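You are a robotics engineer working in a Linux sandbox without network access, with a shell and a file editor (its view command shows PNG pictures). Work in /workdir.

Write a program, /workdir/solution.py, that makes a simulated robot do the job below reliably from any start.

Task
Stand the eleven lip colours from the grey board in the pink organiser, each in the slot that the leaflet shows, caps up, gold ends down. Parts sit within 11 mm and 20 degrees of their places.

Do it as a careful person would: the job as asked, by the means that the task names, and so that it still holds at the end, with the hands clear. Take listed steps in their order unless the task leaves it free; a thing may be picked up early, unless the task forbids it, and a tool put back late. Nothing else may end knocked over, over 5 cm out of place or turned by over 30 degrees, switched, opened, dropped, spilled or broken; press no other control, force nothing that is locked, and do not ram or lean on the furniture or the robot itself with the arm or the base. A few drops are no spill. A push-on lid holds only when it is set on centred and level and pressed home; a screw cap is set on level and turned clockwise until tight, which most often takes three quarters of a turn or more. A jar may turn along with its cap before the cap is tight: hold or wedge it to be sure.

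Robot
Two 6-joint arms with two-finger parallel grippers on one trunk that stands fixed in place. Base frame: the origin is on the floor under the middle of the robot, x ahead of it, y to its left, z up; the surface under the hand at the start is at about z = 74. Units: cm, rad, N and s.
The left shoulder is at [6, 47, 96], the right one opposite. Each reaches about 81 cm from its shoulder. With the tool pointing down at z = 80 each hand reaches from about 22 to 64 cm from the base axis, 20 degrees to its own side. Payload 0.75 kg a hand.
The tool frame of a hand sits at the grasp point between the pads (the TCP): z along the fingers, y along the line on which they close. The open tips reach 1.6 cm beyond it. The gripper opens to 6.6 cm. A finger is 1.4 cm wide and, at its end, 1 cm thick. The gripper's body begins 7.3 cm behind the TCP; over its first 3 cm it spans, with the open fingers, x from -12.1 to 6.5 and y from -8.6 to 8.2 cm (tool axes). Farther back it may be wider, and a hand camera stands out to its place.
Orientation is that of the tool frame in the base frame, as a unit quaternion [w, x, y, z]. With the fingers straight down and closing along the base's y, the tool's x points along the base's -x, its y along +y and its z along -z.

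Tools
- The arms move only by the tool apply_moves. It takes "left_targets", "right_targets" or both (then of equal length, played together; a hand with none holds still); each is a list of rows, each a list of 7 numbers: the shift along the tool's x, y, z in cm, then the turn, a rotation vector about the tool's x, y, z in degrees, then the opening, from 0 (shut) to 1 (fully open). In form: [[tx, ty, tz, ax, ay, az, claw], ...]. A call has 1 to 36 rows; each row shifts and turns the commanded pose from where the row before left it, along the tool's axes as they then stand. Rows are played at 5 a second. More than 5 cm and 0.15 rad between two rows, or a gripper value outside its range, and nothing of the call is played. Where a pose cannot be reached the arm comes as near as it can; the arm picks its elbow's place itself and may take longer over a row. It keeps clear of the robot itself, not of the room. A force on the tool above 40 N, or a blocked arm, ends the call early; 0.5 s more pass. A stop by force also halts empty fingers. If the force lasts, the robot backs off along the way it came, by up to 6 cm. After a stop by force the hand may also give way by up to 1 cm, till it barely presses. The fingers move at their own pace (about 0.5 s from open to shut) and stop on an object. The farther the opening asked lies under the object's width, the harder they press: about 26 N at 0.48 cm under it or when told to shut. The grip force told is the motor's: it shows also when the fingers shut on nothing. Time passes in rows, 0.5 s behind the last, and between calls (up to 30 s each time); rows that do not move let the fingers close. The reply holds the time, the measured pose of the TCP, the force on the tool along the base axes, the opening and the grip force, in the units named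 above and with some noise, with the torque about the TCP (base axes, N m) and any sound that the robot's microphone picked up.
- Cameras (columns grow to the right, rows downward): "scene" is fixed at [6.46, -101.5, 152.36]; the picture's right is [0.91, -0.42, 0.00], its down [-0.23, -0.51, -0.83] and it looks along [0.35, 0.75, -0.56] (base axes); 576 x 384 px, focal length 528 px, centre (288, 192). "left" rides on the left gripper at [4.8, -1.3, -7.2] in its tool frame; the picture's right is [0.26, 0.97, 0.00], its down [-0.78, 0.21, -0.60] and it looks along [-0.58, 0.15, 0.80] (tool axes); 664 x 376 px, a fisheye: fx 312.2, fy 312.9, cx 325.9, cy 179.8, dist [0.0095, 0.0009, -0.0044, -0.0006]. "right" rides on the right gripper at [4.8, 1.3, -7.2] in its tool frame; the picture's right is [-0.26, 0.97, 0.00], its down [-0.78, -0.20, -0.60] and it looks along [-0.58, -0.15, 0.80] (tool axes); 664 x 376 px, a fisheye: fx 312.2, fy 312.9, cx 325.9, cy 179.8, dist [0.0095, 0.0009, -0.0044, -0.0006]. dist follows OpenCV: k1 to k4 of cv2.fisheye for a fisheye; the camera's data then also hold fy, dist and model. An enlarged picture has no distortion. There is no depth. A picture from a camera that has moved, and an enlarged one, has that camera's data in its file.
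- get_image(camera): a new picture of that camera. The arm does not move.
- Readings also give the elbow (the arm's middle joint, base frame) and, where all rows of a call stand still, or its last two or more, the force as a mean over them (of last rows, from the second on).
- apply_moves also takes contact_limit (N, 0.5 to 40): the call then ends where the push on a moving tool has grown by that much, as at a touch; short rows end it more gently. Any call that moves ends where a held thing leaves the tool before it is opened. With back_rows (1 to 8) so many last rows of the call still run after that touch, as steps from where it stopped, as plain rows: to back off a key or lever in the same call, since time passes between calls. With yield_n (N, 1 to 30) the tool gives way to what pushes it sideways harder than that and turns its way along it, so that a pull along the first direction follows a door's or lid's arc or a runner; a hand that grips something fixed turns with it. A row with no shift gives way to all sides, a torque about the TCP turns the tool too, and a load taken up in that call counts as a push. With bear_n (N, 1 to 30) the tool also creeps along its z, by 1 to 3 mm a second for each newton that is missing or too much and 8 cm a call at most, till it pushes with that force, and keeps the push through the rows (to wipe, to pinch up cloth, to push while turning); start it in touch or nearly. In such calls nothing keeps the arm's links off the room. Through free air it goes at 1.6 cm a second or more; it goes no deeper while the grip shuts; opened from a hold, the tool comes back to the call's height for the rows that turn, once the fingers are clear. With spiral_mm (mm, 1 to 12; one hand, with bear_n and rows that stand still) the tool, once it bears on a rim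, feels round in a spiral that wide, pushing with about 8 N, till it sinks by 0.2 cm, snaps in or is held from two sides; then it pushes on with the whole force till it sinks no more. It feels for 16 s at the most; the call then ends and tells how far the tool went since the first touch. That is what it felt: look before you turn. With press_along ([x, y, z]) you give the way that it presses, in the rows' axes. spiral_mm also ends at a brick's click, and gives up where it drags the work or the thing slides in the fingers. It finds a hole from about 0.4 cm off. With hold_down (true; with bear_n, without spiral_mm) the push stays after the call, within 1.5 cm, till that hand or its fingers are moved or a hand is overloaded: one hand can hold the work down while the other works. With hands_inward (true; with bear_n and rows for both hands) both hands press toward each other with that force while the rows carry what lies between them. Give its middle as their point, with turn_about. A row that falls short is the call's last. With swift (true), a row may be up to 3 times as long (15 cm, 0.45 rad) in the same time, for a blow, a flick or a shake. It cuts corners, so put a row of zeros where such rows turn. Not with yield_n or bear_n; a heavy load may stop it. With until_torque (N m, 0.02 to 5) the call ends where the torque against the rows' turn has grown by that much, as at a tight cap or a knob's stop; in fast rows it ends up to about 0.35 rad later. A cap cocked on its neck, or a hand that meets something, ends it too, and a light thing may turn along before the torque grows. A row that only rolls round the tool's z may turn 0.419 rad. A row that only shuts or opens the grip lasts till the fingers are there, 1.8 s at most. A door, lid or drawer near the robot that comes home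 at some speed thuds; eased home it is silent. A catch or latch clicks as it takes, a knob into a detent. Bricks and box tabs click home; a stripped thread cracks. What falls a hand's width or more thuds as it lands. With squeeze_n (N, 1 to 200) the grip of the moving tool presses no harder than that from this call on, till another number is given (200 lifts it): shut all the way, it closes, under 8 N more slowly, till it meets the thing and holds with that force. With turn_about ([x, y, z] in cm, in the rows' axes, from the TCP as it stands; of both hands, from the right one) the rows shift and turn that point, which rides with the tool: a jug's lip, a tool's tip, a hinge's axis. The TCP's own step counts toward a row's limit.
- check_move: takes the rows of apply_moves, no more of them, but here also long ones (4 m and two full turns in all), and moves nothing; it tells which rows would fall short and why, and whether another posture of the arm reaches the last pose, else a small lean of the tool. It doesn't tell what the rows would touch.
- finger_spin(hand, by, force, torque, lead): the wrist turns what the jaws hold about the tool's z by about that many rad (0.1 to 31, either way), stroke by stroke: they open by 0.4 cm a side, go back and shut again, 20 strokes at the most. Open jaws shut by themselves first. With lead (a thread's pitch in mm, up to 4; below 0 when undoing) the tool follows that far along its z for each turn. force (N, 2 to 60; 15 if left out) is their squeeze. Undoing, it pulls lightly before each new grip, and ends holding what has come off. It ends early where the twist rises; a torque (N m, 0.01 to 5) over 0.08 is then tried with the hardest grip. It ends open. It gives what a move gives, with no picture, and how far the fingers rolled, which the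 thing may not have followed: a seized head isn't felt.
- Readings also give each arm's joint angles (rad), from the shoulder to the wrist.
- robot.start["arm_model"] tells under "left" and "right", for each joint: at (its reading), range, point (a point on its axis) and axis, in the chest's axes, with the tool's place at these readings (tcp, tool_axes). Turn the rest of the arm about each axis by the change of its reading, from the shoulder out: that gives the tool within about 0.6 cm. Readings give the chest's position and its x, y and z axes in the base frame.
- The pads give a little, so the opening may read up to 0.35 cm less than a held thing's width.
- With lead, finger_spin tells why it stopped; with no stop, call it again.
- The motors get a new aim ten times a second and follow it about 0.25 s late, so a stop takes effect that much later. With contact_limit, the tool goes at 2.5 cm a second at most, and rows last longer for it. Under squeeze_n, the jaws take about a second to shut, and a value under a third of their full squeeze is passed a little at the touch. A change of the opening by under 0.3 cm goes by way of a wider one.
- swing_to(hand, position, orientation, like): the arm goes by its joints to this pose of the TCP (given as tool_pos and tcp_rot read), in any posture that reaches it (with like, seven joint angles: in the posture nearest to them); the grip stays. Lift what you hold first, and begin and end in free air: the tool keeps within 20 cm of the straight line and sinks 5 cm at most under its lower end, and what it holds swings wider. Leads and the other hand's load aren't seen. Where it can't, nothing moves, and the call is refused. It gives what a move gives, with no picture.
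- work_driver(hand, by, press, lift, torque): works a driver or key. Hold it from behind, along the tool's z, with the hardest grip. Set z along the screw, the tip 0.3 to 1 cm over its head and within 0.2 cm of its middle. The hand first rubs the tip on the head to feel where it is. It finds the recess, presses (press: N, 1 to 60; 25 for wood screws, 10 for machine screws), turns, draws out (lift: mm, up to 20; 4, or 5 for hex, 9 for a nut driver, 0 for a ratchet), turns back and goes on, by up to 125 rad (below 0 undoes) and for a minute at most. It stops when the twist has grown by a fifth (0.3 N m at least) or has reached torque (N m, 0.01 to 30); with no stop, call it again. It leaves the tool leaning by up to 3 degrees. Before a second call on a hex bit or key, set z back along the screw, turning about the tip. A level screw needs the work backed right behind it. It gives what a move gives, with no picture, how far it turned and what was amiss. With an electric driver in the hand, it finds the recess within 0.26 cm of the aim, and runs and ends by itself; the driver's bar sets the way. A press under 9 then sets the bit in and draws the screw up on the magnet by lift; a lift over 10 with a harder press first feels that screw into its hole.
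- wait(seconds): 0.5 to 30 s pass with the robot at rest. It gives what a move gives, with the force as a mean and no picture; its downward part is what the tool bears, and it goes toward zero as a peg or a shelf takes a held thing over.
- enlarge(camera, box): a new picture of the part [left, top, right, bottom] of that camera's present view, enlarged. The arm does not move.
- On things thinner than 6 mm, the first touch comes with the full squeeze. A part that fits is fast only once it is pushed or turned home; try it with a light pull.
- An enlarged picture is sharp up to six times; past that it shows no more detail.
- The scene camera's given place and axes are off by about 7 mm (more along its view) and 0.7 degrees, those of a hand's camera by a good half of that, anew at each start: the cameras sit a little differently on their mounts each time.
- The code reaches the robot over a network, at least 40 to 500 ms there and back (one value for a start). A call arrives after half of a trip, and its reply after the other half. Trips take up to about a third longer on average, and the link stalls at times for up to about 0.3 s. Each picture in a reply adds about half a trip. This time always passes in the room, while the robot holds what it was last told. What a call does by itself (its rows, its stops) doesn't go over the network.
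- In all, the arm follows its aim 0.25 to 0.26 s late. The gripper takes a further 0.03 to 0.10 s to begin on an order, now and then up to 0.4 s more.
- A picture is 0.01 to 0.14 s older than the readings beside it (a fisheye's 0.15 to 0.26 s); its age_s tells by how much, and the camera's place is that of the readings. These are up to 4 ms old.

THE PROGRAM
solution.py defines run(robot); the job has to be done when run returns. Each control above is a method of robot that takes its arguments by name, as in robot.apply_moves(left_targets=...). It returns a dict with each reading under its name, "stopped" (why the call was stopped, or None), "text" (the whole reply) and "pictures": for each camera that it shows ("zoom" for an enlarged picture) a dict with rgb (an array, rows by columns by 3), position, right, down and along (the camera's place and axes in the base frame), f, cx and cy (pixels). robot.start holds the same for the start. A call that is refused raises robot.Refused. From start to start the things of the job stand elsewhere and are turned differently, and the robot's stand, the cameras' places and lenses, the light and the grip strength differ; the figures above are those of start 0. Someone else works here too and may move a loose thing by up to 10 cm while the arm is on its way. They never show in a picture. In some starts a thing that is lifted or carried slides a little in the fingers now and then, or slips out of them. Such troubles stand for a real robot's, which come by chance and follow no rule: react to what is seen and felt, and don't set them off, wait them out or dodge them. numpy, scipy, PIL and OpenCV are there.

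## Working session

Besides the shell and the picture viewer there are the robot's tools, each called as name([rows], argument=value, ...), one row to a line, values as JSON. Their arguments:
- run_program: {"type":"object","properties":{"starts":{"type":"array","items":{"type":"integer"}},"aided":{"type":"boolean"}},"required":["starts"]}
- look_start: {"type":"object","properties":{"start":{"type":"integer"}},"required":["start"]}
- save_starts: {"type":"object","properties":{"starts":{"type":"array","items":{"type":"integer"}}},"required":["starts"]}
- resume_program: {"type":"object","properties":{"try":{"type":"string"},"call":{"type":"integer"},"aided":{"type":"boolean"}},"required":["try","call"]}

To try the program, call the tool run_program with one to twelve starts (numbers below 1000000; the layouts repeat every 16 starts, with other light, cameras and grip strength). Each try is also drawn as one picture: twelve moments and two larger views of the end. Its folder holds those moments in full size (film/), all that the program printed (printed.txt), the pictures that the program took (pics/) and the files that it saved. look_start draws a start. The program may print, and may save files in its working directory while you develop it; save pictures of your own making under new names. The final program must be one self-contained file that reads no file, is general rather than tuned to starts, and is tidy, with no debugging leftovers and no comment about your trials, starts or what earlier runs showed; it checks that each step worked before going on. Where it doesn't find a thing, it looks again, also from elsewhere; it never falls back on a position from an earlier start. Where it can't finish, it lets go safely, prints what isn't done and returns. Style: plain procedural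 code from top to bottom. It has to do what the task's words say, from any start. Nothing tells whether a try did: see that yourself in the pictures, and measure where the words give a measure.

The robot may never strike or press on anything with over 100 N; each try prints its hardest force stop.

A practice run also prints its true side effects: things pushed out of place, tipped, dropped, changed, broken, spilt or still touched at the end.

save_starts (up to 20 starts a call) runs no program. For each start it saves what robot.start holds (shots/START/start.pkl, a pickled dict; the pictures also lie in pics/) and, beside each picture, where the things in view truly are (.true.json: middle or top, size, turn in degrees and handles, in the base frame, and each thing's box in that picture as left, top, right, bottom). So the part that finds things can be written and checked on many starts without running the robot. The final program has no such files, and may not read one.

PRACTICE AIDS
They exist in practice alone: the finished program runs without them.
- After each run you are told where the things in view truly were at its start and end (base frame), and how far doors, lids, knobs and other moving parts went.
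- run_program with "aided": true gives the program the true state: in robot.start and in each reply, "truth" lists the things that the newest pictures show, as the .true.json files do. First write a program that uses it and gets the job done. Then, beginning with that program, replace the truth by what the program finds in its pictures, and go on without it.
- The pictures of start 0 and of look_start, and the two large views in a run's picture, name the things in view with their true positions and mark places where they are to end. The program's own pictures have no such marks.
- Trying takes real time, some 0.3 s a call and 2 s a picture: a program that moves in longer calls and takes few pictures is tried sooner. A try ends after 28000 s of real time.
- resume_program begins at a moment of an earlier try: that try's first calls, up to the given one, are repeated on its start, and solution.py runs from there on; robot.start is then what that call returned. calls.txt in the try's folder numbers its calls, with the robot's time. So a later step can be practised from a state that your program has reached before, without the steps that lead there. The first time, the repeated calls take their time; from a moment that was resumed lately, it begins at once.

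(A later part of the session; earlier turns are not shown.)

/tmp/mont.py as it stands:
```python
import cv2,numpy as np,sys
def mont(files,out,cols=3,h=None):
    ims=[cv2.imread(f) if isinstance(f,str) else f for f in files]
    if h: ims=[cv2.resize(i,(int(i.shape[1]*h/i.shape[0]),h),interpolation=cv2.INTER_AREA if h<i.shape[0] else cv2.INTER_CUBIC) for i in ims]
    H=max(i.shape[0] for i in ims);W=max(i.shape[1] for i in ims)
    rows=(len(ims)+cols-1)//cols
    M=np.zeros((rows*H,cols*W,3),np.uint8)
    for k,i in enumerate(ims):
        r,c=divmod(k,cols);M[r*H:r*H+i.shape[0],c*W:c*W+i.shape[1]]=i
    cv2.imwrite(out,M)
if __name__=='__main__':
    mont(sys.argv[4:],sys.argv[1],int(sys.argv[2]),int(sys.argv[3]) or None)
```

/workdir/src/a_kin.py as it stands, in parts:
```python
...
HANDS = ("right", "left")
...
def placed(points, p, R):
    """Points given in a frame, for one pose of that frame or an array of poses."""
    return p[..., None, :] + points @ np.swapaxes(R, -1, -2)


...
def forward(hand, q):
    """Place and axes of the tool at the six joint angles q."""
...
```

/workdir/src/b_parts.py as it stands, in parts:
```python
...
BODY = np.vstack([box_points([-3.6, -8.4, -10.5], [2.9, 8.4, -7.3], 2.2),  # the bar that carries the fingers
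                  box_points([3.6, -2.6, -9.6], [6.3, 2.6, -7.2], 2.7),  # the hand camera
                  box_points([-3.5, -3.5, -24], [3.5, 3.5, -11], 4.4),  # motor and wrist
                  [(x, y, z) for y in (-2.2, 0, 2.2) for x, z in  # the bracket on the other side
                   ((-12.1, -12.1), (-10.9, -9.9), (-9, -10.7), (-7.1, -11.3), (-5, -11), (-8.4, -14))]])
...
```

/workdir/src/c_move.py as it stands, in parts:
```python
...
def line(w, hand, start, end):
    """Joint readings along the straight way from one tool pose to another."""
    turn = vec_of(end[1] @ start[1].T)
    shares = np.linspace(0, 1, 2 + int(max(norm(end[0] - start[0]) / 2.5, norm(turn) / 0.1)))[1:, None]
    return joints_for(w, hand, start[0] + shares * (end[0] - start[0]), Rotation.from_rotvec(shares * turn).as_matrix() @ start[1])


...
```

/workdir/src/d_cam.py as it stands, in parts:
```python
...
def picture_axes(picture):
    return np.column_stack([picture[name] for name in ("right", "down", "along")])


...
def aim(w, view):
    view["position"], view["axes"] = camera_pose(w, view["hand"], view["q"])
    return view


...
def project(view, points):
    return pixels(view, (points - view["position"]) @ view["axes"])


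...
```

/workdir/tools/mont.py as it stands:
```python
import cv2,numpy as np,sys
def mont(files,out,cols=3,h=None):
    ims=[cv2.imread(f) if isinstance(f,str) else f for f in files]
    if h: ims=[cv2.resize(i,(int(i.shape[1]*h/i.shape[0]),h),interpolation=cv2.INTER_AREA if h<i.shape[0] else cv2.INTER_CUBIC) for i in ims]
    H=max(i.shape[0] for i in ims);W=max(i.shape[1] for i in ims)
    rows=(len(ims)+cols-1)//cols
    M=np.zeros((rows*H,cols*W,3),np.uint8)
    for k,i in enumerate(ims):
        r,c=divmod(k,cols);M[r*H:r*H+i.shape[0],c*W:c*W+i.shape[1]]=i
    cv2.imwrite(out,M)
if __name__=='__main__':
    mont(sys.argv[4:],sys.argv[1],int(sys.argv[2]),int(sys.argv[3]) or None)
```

View /tmp/m.png

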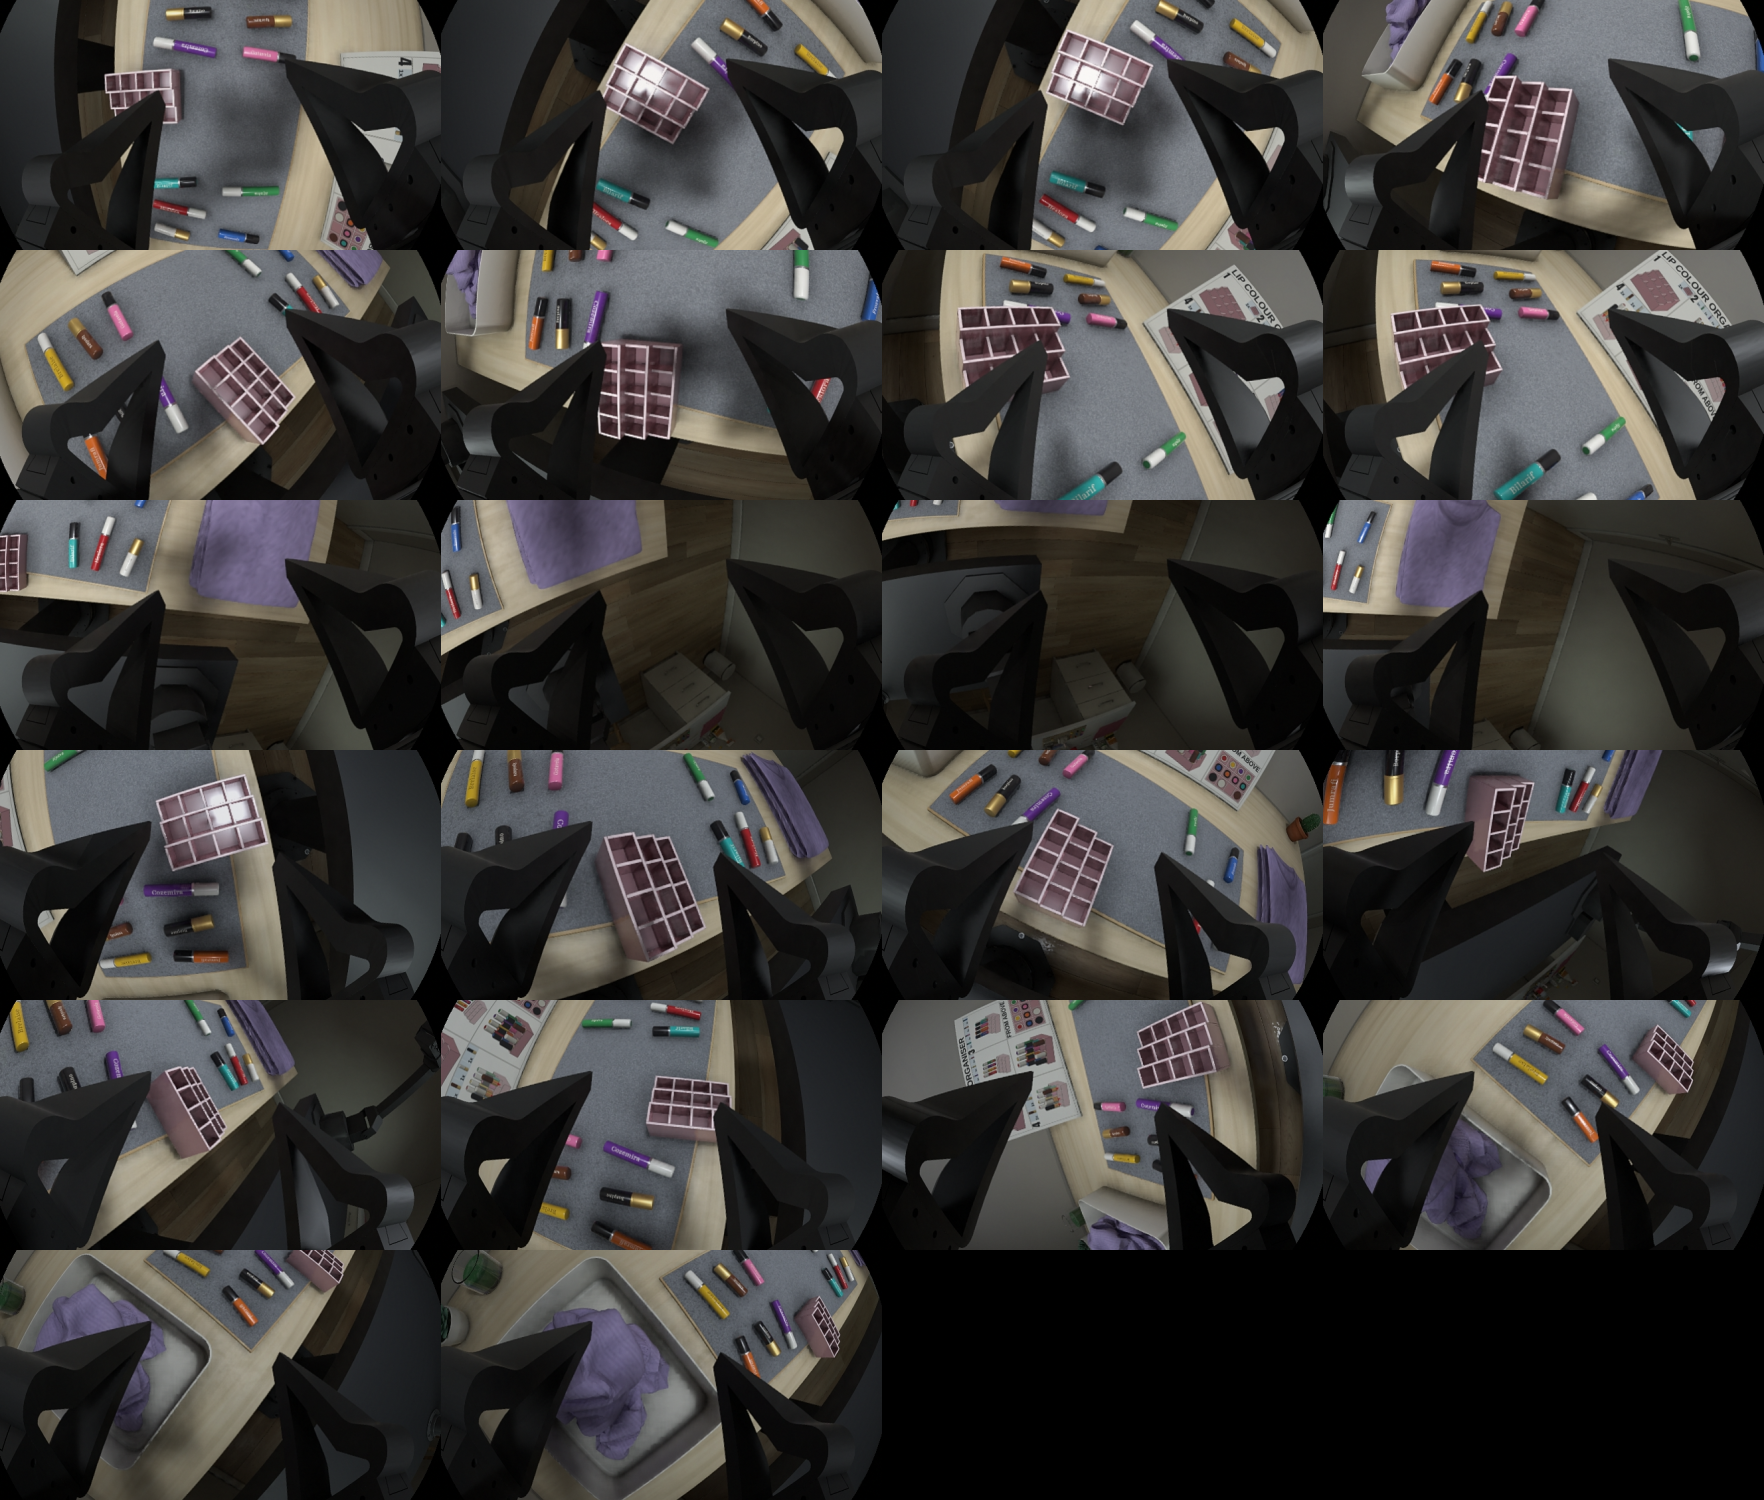

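```bash
cd /workdir && cat > /tmp/c.py <<'E'
import pickle,sys,numpy as np
D=pickle.load(open(sys.argv[1]+'/data.pkl','rb'))
V={v['n']:v for v in D['views']}
for c in D['calls']:
    if not int(sys.argv[2])<=c['n']<=int(sys.argv[3]): continue
    r=c['r']
    if c['name'] in('get_image','enlarge'):
        v=V[c['n']];h=v['view']['hand'];print(c['n'],c['name'],h,'cmd',v['w'][h]['command'].round(3),'lag',((v['w'][h]['command']-v['w'][h]['q'])*1e3).round(0));continue
    h='left' if 'left_targets' in c['k'] or c['k'].get('hand')=='left' else 'right'
    print(c['n'],c['name'],h,len(c['k'].get(h+'_targets',[])),r['time'],r[h+'_tool_pos'],r[h+'_joint angles'],r[h+'_gripper_width'],r[h+'_wrist_force'],[l for l in r['text'].split('\n') if not any(l.startswith(k) for k in('time','left','right','chest','truth'))])
E
python /tmp/c.py runs/008_start1 1 33
```

```text
1 swing_to right 0 0.9 [26.54, -11.74, 108.82] [1.044, 0.187, 0.0, 1.237, 0.0, 1.731, 1.042] 6.6 [0.3, -0.6, 1.1] []
2 swing_to left 0 2.0 [32.11, 15.09, 103.75] [0.887, 0.19, 0.0, 1.4, -0.002, 1.566, 0.885] 6.61 [0.0, -0.3, 1.5] []
3 apply_moves left 8 4.6 [23.02, 36.72, 106.58] [0.538, -0.564, 0.0, 2.068, 0.005, 1.59, -0.016] 6.61 [2.9, -0.9, 1.4] []
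4 apply_moves right 13 8.1 [44.99, -6.52, 99.9] [0.691, 0.555, 0.0, 1.021, 0.335, 1.312, 1.958] 6.6 [-5.5, -4.0, -2.5] []
5 get_image right cmd [0.688 0.553 1.    0.34  1.316 1.966] lag [ -3.  -3. -21.   6.   3.   5.]
6 apply_moves right 6 14.5 [33.13, -6.82, 94.57] [0.817, 0.398, 0.0, 1.459, 0.428, 1.21, 1.459] 6.6 [4.1, 4.6, 0.1] []
7 get_image right cmd [0.819 0.352 1.461 0.43  1.208 1.458] lag [ -0. -43.  -2.   4.  -0.  -4.]
8 apply_moves right 2 20.4 [33.41, -9.22, 95.12] [0.778, 0.311, 0.0, 1.578, 0.435, 1.143, 1.494] 6.6 [3.0, 3.4, -0.3] []
9 get_image right cmd [0.774 0.262 1.585 0.436 1.138 1.497] lag [ -4. -47.   5.   5.  -5.  -3.]
10 apply_moves right 36 29.2 [32.86, -15.02, 88.77] [1.138, 0.19, 0.0, 2.423, -2.135, 0.705, -0.148] 6.6 [2.1, 3.4, -3.5] []
11 apply_moves right 6 30.6 [30.81, -14.31, 88.3] [1.155, 0.175, 0.0, 2.47, -2.272, 0.674, -0.244] 6.6 [2.7, 4.3, -2.3] []
12 get_image right cmd [ 1.202  0.14   2.569 -2.581  0.628 -0.433] lag [  45.  -32.  100. -319.  -43. -179.]
13 apply_moves right 15 35.3 [34.96, -1.92, 94.22] [1.269, 1.18, 0.0, 0.269, -0.946, 2.065, -1.792] 6.6 [-0.6, -3.6, 0.3] []
14 get_image right cmd [ 1.572  1.039  0.904 -1.042  1.88  -1.633] lag [ 302. -171.  696.  -84. -208.  189.]
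15 apply_moves right 16 40.0 [38.8, -13.85, 90.61] [0.827, 0.192, 0.0, 1.958, -0.185, 0.475, -2.485] 6.6 [2.6, 3.8, -1.1] []
16 get_image right cmd [ 1.104  0.217  1.931 -0.442  0.624 -2.515] lag [ 277.   28.  -32. -253.  151.  -33.]
17 apply_moves right 36 48.8 [28.53, -12.73, 91.12] [0.836, 0.218, 0.0, 2.59, 2.765, 1.028, -1.105] 6.6 [0.4, 0.1, 1.6] []
18 apply_moves right 4 50.4 [30.11, -16.11, 89.59] [0.86, 0.232, 0.0, 2.667, 3.033, 1.07, -0.806] 6.6 [1.1, -0.2, 0.5] []
19 get_image right cmd [ 0.858  0.109  2.681  2.616  0.768 -0.878] lag [  -4. -120.   13. -424. -299.  -71.]
20 apply_moves right 35 52.4 [30.66, -17.55, 90.35] [0.836, 0.178, 0.0, 2.693, 3.054, 1.035, -0.745] 6.6 [0.7, 1.3, -5.4] []
21 get_image right cmd [ 0.592  0.99   0.917  0.597  1.896 -0.651] lag [ -245.   815. -1779. -2465.   863.    97.]
22 apply_moves right 36 59.7 [35.66, -42.69, 109.6] [0.412, -0.374, 0.0, 1.901, -0.414, 1.389, 3.053] 6.6 [0.6, -0.4, 1.8] []
23 apply_moves right 5 60.8 [35.66, -42.66, 109.44] [0.412, -0.372, 0.0, 1.904, -0.414, 1.389, 3.061] 6.6 [0.9, -0.3, 2.1] []
24 get_image right cmd [0.805 0.007 2.249 1.146 0.342 1.587] lag [  391.   378.   346.  1563. -1052. -1478.]
25 apply_moves right 14 65.2 [41.2, -56.47, 116.62] [0.075, -0.01, 0.0, 1.363, -0.667, 1.772, 2.908] 6.6 [-3.7, 0.5, -3.4] []
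26 get_image right cmd [0.602 0.283 1.657 0.03  0.791 2.707] lag [ 525.  291.  294.  705. -984. -200.]
27 apply_moves right 10 68.5 [31.68, -52.67, 121.16] [0.175, -0.269, 0.0, 1.433, -0.578, 1.97, 2.627] 6.6 [2.0, 1.2, 2.4] []
28 get_image right cmd [ 0.432 -0.065  2.066  0.319  0.794  2.054] lag [  256.   204.   632.   898. -1181.  -573.]
29 apply_moves right 18 71.0 [44.49, -50.28, 133.11] [0.26, 0.333, 0.0, 0.244, -0.841, 2.073, 2.154] 6.6 [-1.3, -0.3, -0.5] []
30 get_image right cmd [0.274 0.452 1.397 0.385 1.115 1.692] lag [  12.  100. 1190. 1241. -969. -445.]
31 apply_moves right 20 72.6 [44.49, -50.15, 133.15] [0.264, 0.342, 0.0, 0.227, -0.845, 2.077, 2.143] 6.6 [-1.5, -1.5, -0.5] []
32 apply_moves left 16 76.7 [32.1, -6.41, 94.18] [1.016, 0.703, 0.0, 0.951, 0.323, 1.22, 1.998] 6.61 [-3.3, 6.1, 0.7] []
33 get_image left cmd [1.015 0.695 0.933 0.329 1.227 2.003] lag [  0. -14.  -9.  -0.   6.  -0.]
```

```bash
cd /workdir && python - <<'E'
import pickle
D=pickle.load(open('runs/008_start1/data.pkl','rb'))
for c in D['calls']:
    if c['n'] in(8,10,11,13,20,31):
        print(c['n'],[k for k in c['r'] if not k.startswith(('left_','right_'))],[l for l in c['r']['text'].split('\n') if not any(l.startswith(k) for k in('time','left_','right_','chest','truth'))])
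E
sed -n 8,24p runs/008_start1/calls.txt
```

```text
8 ['stopped', 'text', 'time', "right joints allow a turn about the tool's z of", 'chest position', 'chest axes', 'truth'] ["right joints allow a turn about the tool's z of: [1.571, -4.538]"]
10 ['stopped', 'text', 'time', "right joints allow a turn about the tool's z of", 'chest position', 'chest axes', 'truth'] ["right joints allow a turn about the tool's z of: [3.142, -2.793]"]
11 ['stopped', 'text', 'time', 'right hand out of reach, approached as far as the arm can', "right joints allow a turn about the tool's z of", 'chest position', 'chest axes', 'truth'] ["right hand out of reach, approached as far as the arm can: row 3 (row 3: the arm would meet the robot's body; short by 1.3 cm and 0.122 rad)", "right joints allow a turn about the tool's z of: [3.316, -2.793]"]
13 ['stopped', 'text', 'time', 'right hand out of reach, approached as far as the arm can', "right joints allow a turn about the tool's z of", 'chest position', 'chest axes', 'truth'] ['right hand out of reach, approached as far as the arm can: row 15 (row 15: joint 2 at its end (1 is at the shoulder); short by 1.5 cm and 0.07 rad)', "right joints allow a turn about the tool's z of: [4.887, -1.222]"]
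20 ['stopped', 'text', 'time', 'right hand out of reach, approached as far as the arm can', "right joints allow a turn about the tool's z of", 'chest position', 'chest axes', 'truth'] ['right hand out of reach, approached as far as the arm can: row 2 (row 2: joint 4 at its end (1 is at the shoulder); short by 1.1 cm and 0.035 rad)', "right joints allow a turn about the tool's z of: [3.665, -2.269]"]
31 ['stopped', 'text', 'time', 'right hand out of reach, approached as far as the arm can', "right joints allow a turn about the tool's z of", 'chest position', 'chest axes', 'truth'] ['right hand out of reach, approached as far as the arm can: row 1 (row 1: the arm is stretched; short by 2.7 cm and 0.052 rad)', "right joints allow a turn about the tool's z of: [0.873, -5.236]"]
8 20.4 s apply_moves
9 20.7 s get_image
10 29.2 s apply_moves
11 30.6 s apply_moves
12 30.9 s get_image
13 35.3 s apply_moves
14 35.6 s get_image
15 40.0 s apply_moves
16 40.3 s get_image
17 48.8 s apply_moves
18 50.4 s apply_moves
19 50.7 s get_image
20 52.4 s apply_moves
21 52.7 s get_image
22 59.7 s apply_moves
23 60.8 s apply_moves
24 61.1 s get_image
```

```bash
cd /workdir && cat > tools/lib.py <<'E'
import glob,pickle,sys,json,time
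exec(''.join(open(f).read() for f in sorted(glob.glob('/workdir/src/*.py'))),globals())
np.set_printoptions(precision=2,suppress=True,linewidth=200)
def load(run):
    run=glob.glob(f'/workdir/runs/{int(run):03d}_*')[0] if str(run).isdigit() else run
    D=pickle.load(open(run+'/data.pkl','rb'));D['dir']=run;D['V']={v['n']:v for v in D['views']};return D
def view_of(D,n,w=None):
    import copy
    v=D['V'][n];view=dict(v['view']);w=copy.deepcopy(w or v['w'])
    view['rgb']=cv2.imread(f"{D['dir']}/pics/{n:03d}_{'zoom' if v['zoom'] else view['hand']}.png")[...,::-1].copy()
    for h in HANDS: w[h]['lens']=D['start']['pictures'][h]
    return w,aim(w,view)
def save(name,rgb): cv2.imwrite(name,np.ascontiguousarray(np.clip(np.nan_to_num(rgb),0,255).astype(np.uint8)[...,::-1]))
def sheet(name,ims,cols):
    h=max(i.shape[0] for i in ims);wd=max(i.shape[1] for i in ims)
    out=np.zeros((h*((len(ims)+cols-1)//cols),wd*cols,3),np.float32)
    for k,i in enumerate(ims): out[k//cols*h:k//cols*h+i.shape[0],k%cols*wd:k%cols*wd+i.shape[1]]=i if i.ndim==3 else i[...,None]
    save(name,out)
E
python - <<'E'
import sys;sys.path.insert(0,'tools')
from lib import *
for q in([1.155,.175,2.47,-2.272,.674,-.244],[1.202,.14,2.569,-2.581,.628,-.433],[.86,.232,2.667,3.033,1.07,-.806]):
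    p,R=forward('right',np.array(q));P=placed(BODY,p,R)
    print(p,p-20*R[:,2],P[P[:,2].argmin()],P[P[:,0].argmin()],P[-18:][1:18:6],P[-18:][7])
E
python tools/mont.py /tmp/m.png 2 600 shots/{3,7,11,12}/pics/000_scene.png
```

```text
[ 30.84 -14.35  88.23] [ 16.25 -23.78  98.13] [ 19.06 -22.11  83.47] [  9.95 -22.98  97.69] [[ 17.06 -18.26  84.18]
 [ 18.06 -20.18  83.83]
 [ 19.06 -22.11  83.47]] [ 18.06 -20.18  83.83]
[ 25.7  -13.36  87.12] [ 14.17 -25.86  97.64] [ 15.77 -23.61  82.87] [  8.32 -27.98  96.31] [[ 15.77 -23.61  82.87]
 [ 17.5  -24.94  83.19]
 [ 19.22 -26.27  83.5 ]] [ 17.5  -24.94  83.19]
[ 30.09 -16.1   89.57] [ 18.98 -31.92  94.71] [ 22.32 -21.97  83.1 ] [ 12.68 -32.29  95.5 ] [[ 28.66 -29.6   83.45]
 [ 30.11 -30.11  85.03]
 [ 31.56 -30.61  86.6 ]] [ 30.11 -30.11  85.03]
```

View /tmp/m.png

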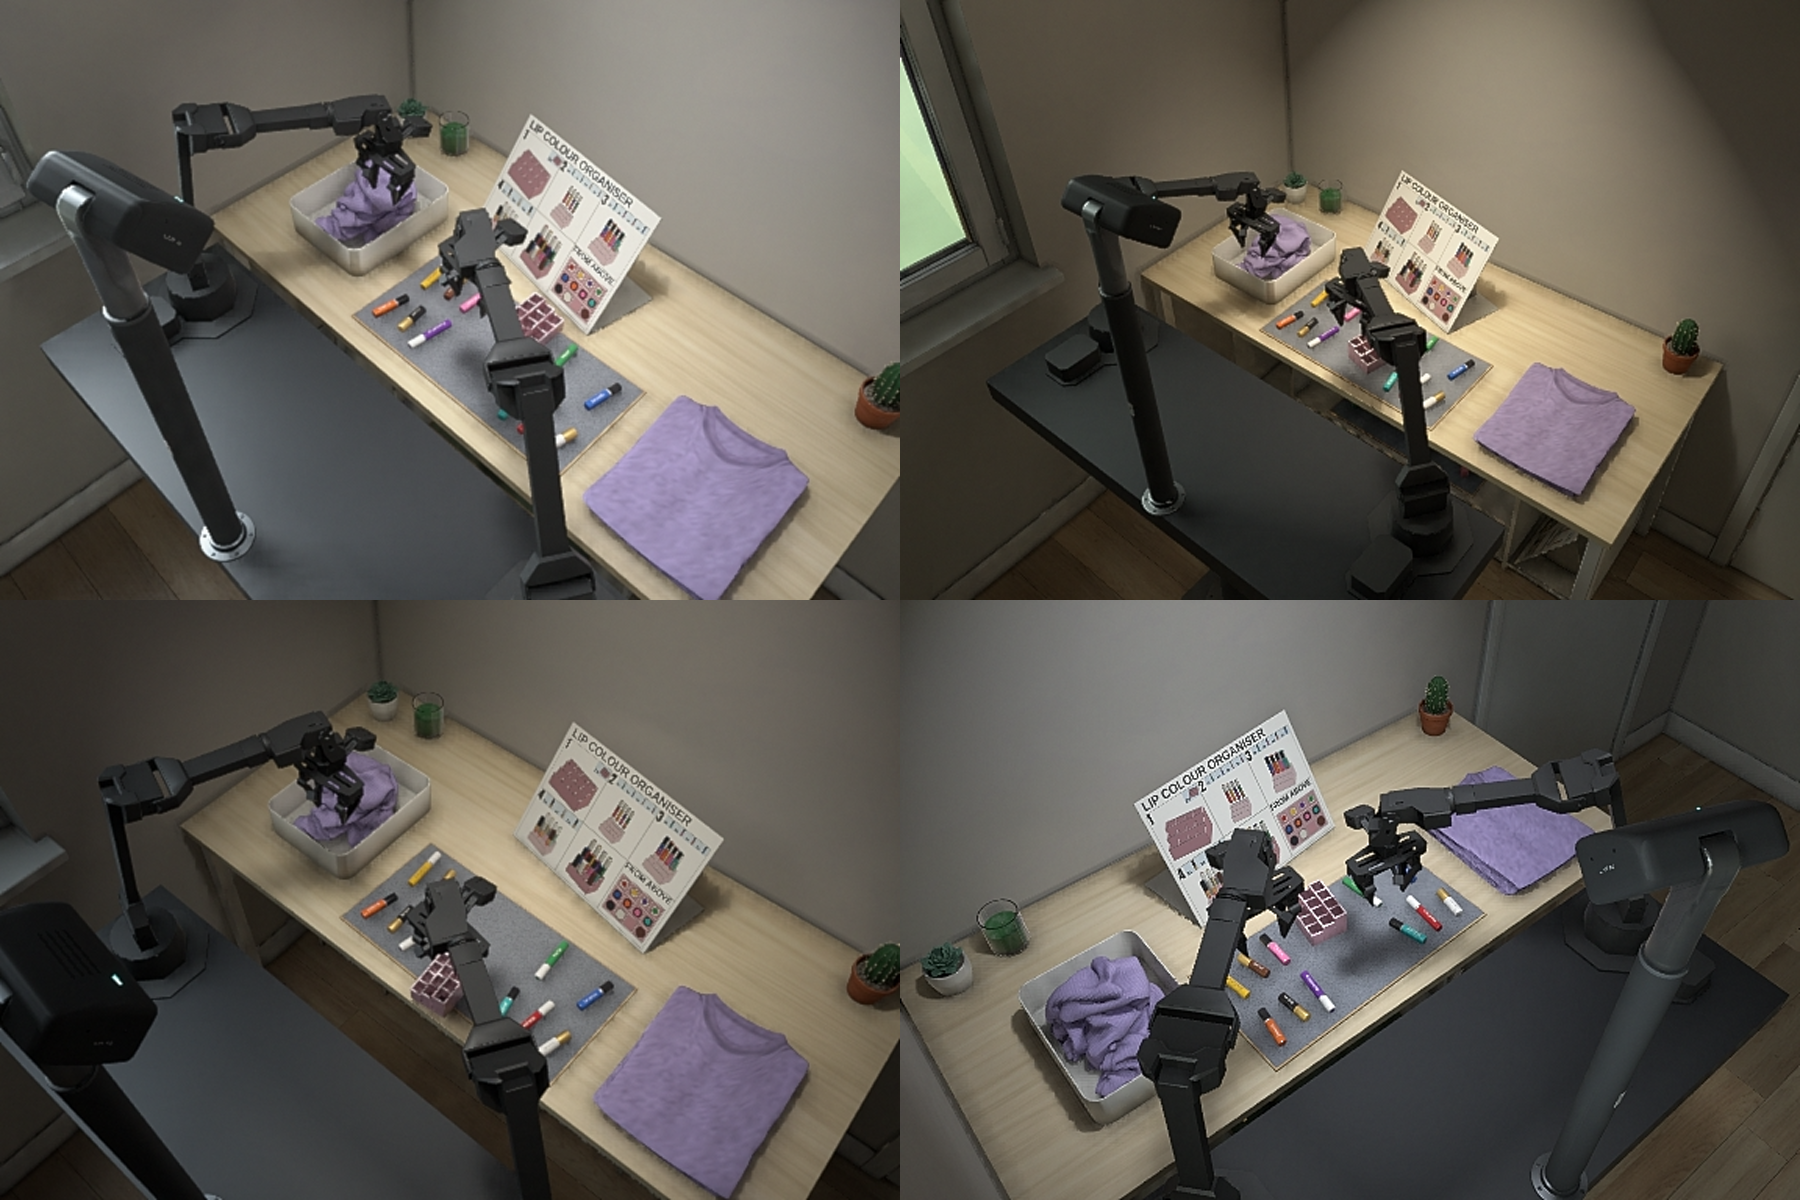

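```bash
cd /workdir && python - <<'E'
import sys;sys.path.insert(0,'tools')
from lib import *
ims=[]
for s in(12,11):
    pic=pickle.load(open(f'shots/{s}/start.pkl','rb'))['pictures']['scene'];pic['axes']=picture_axes(pic)
    im=cv2.resize(pic['rgb'],None,fx=1.5,fy=1.5).copy()
    for x,c in((16,(255,0,0)),(18,(0,255,0)),(20,(0,0,255))):
        u=(project(pic,np.array([[x,-55,83.],[x,55,83.]]))*1.5).astype(int);cv2.line(im,tuple(u[0]),tuple(u[1]),c,1)
    ims.append(im)
sheet('/tmp/m.png',ims,2)
E
```

```text
(no output)
```

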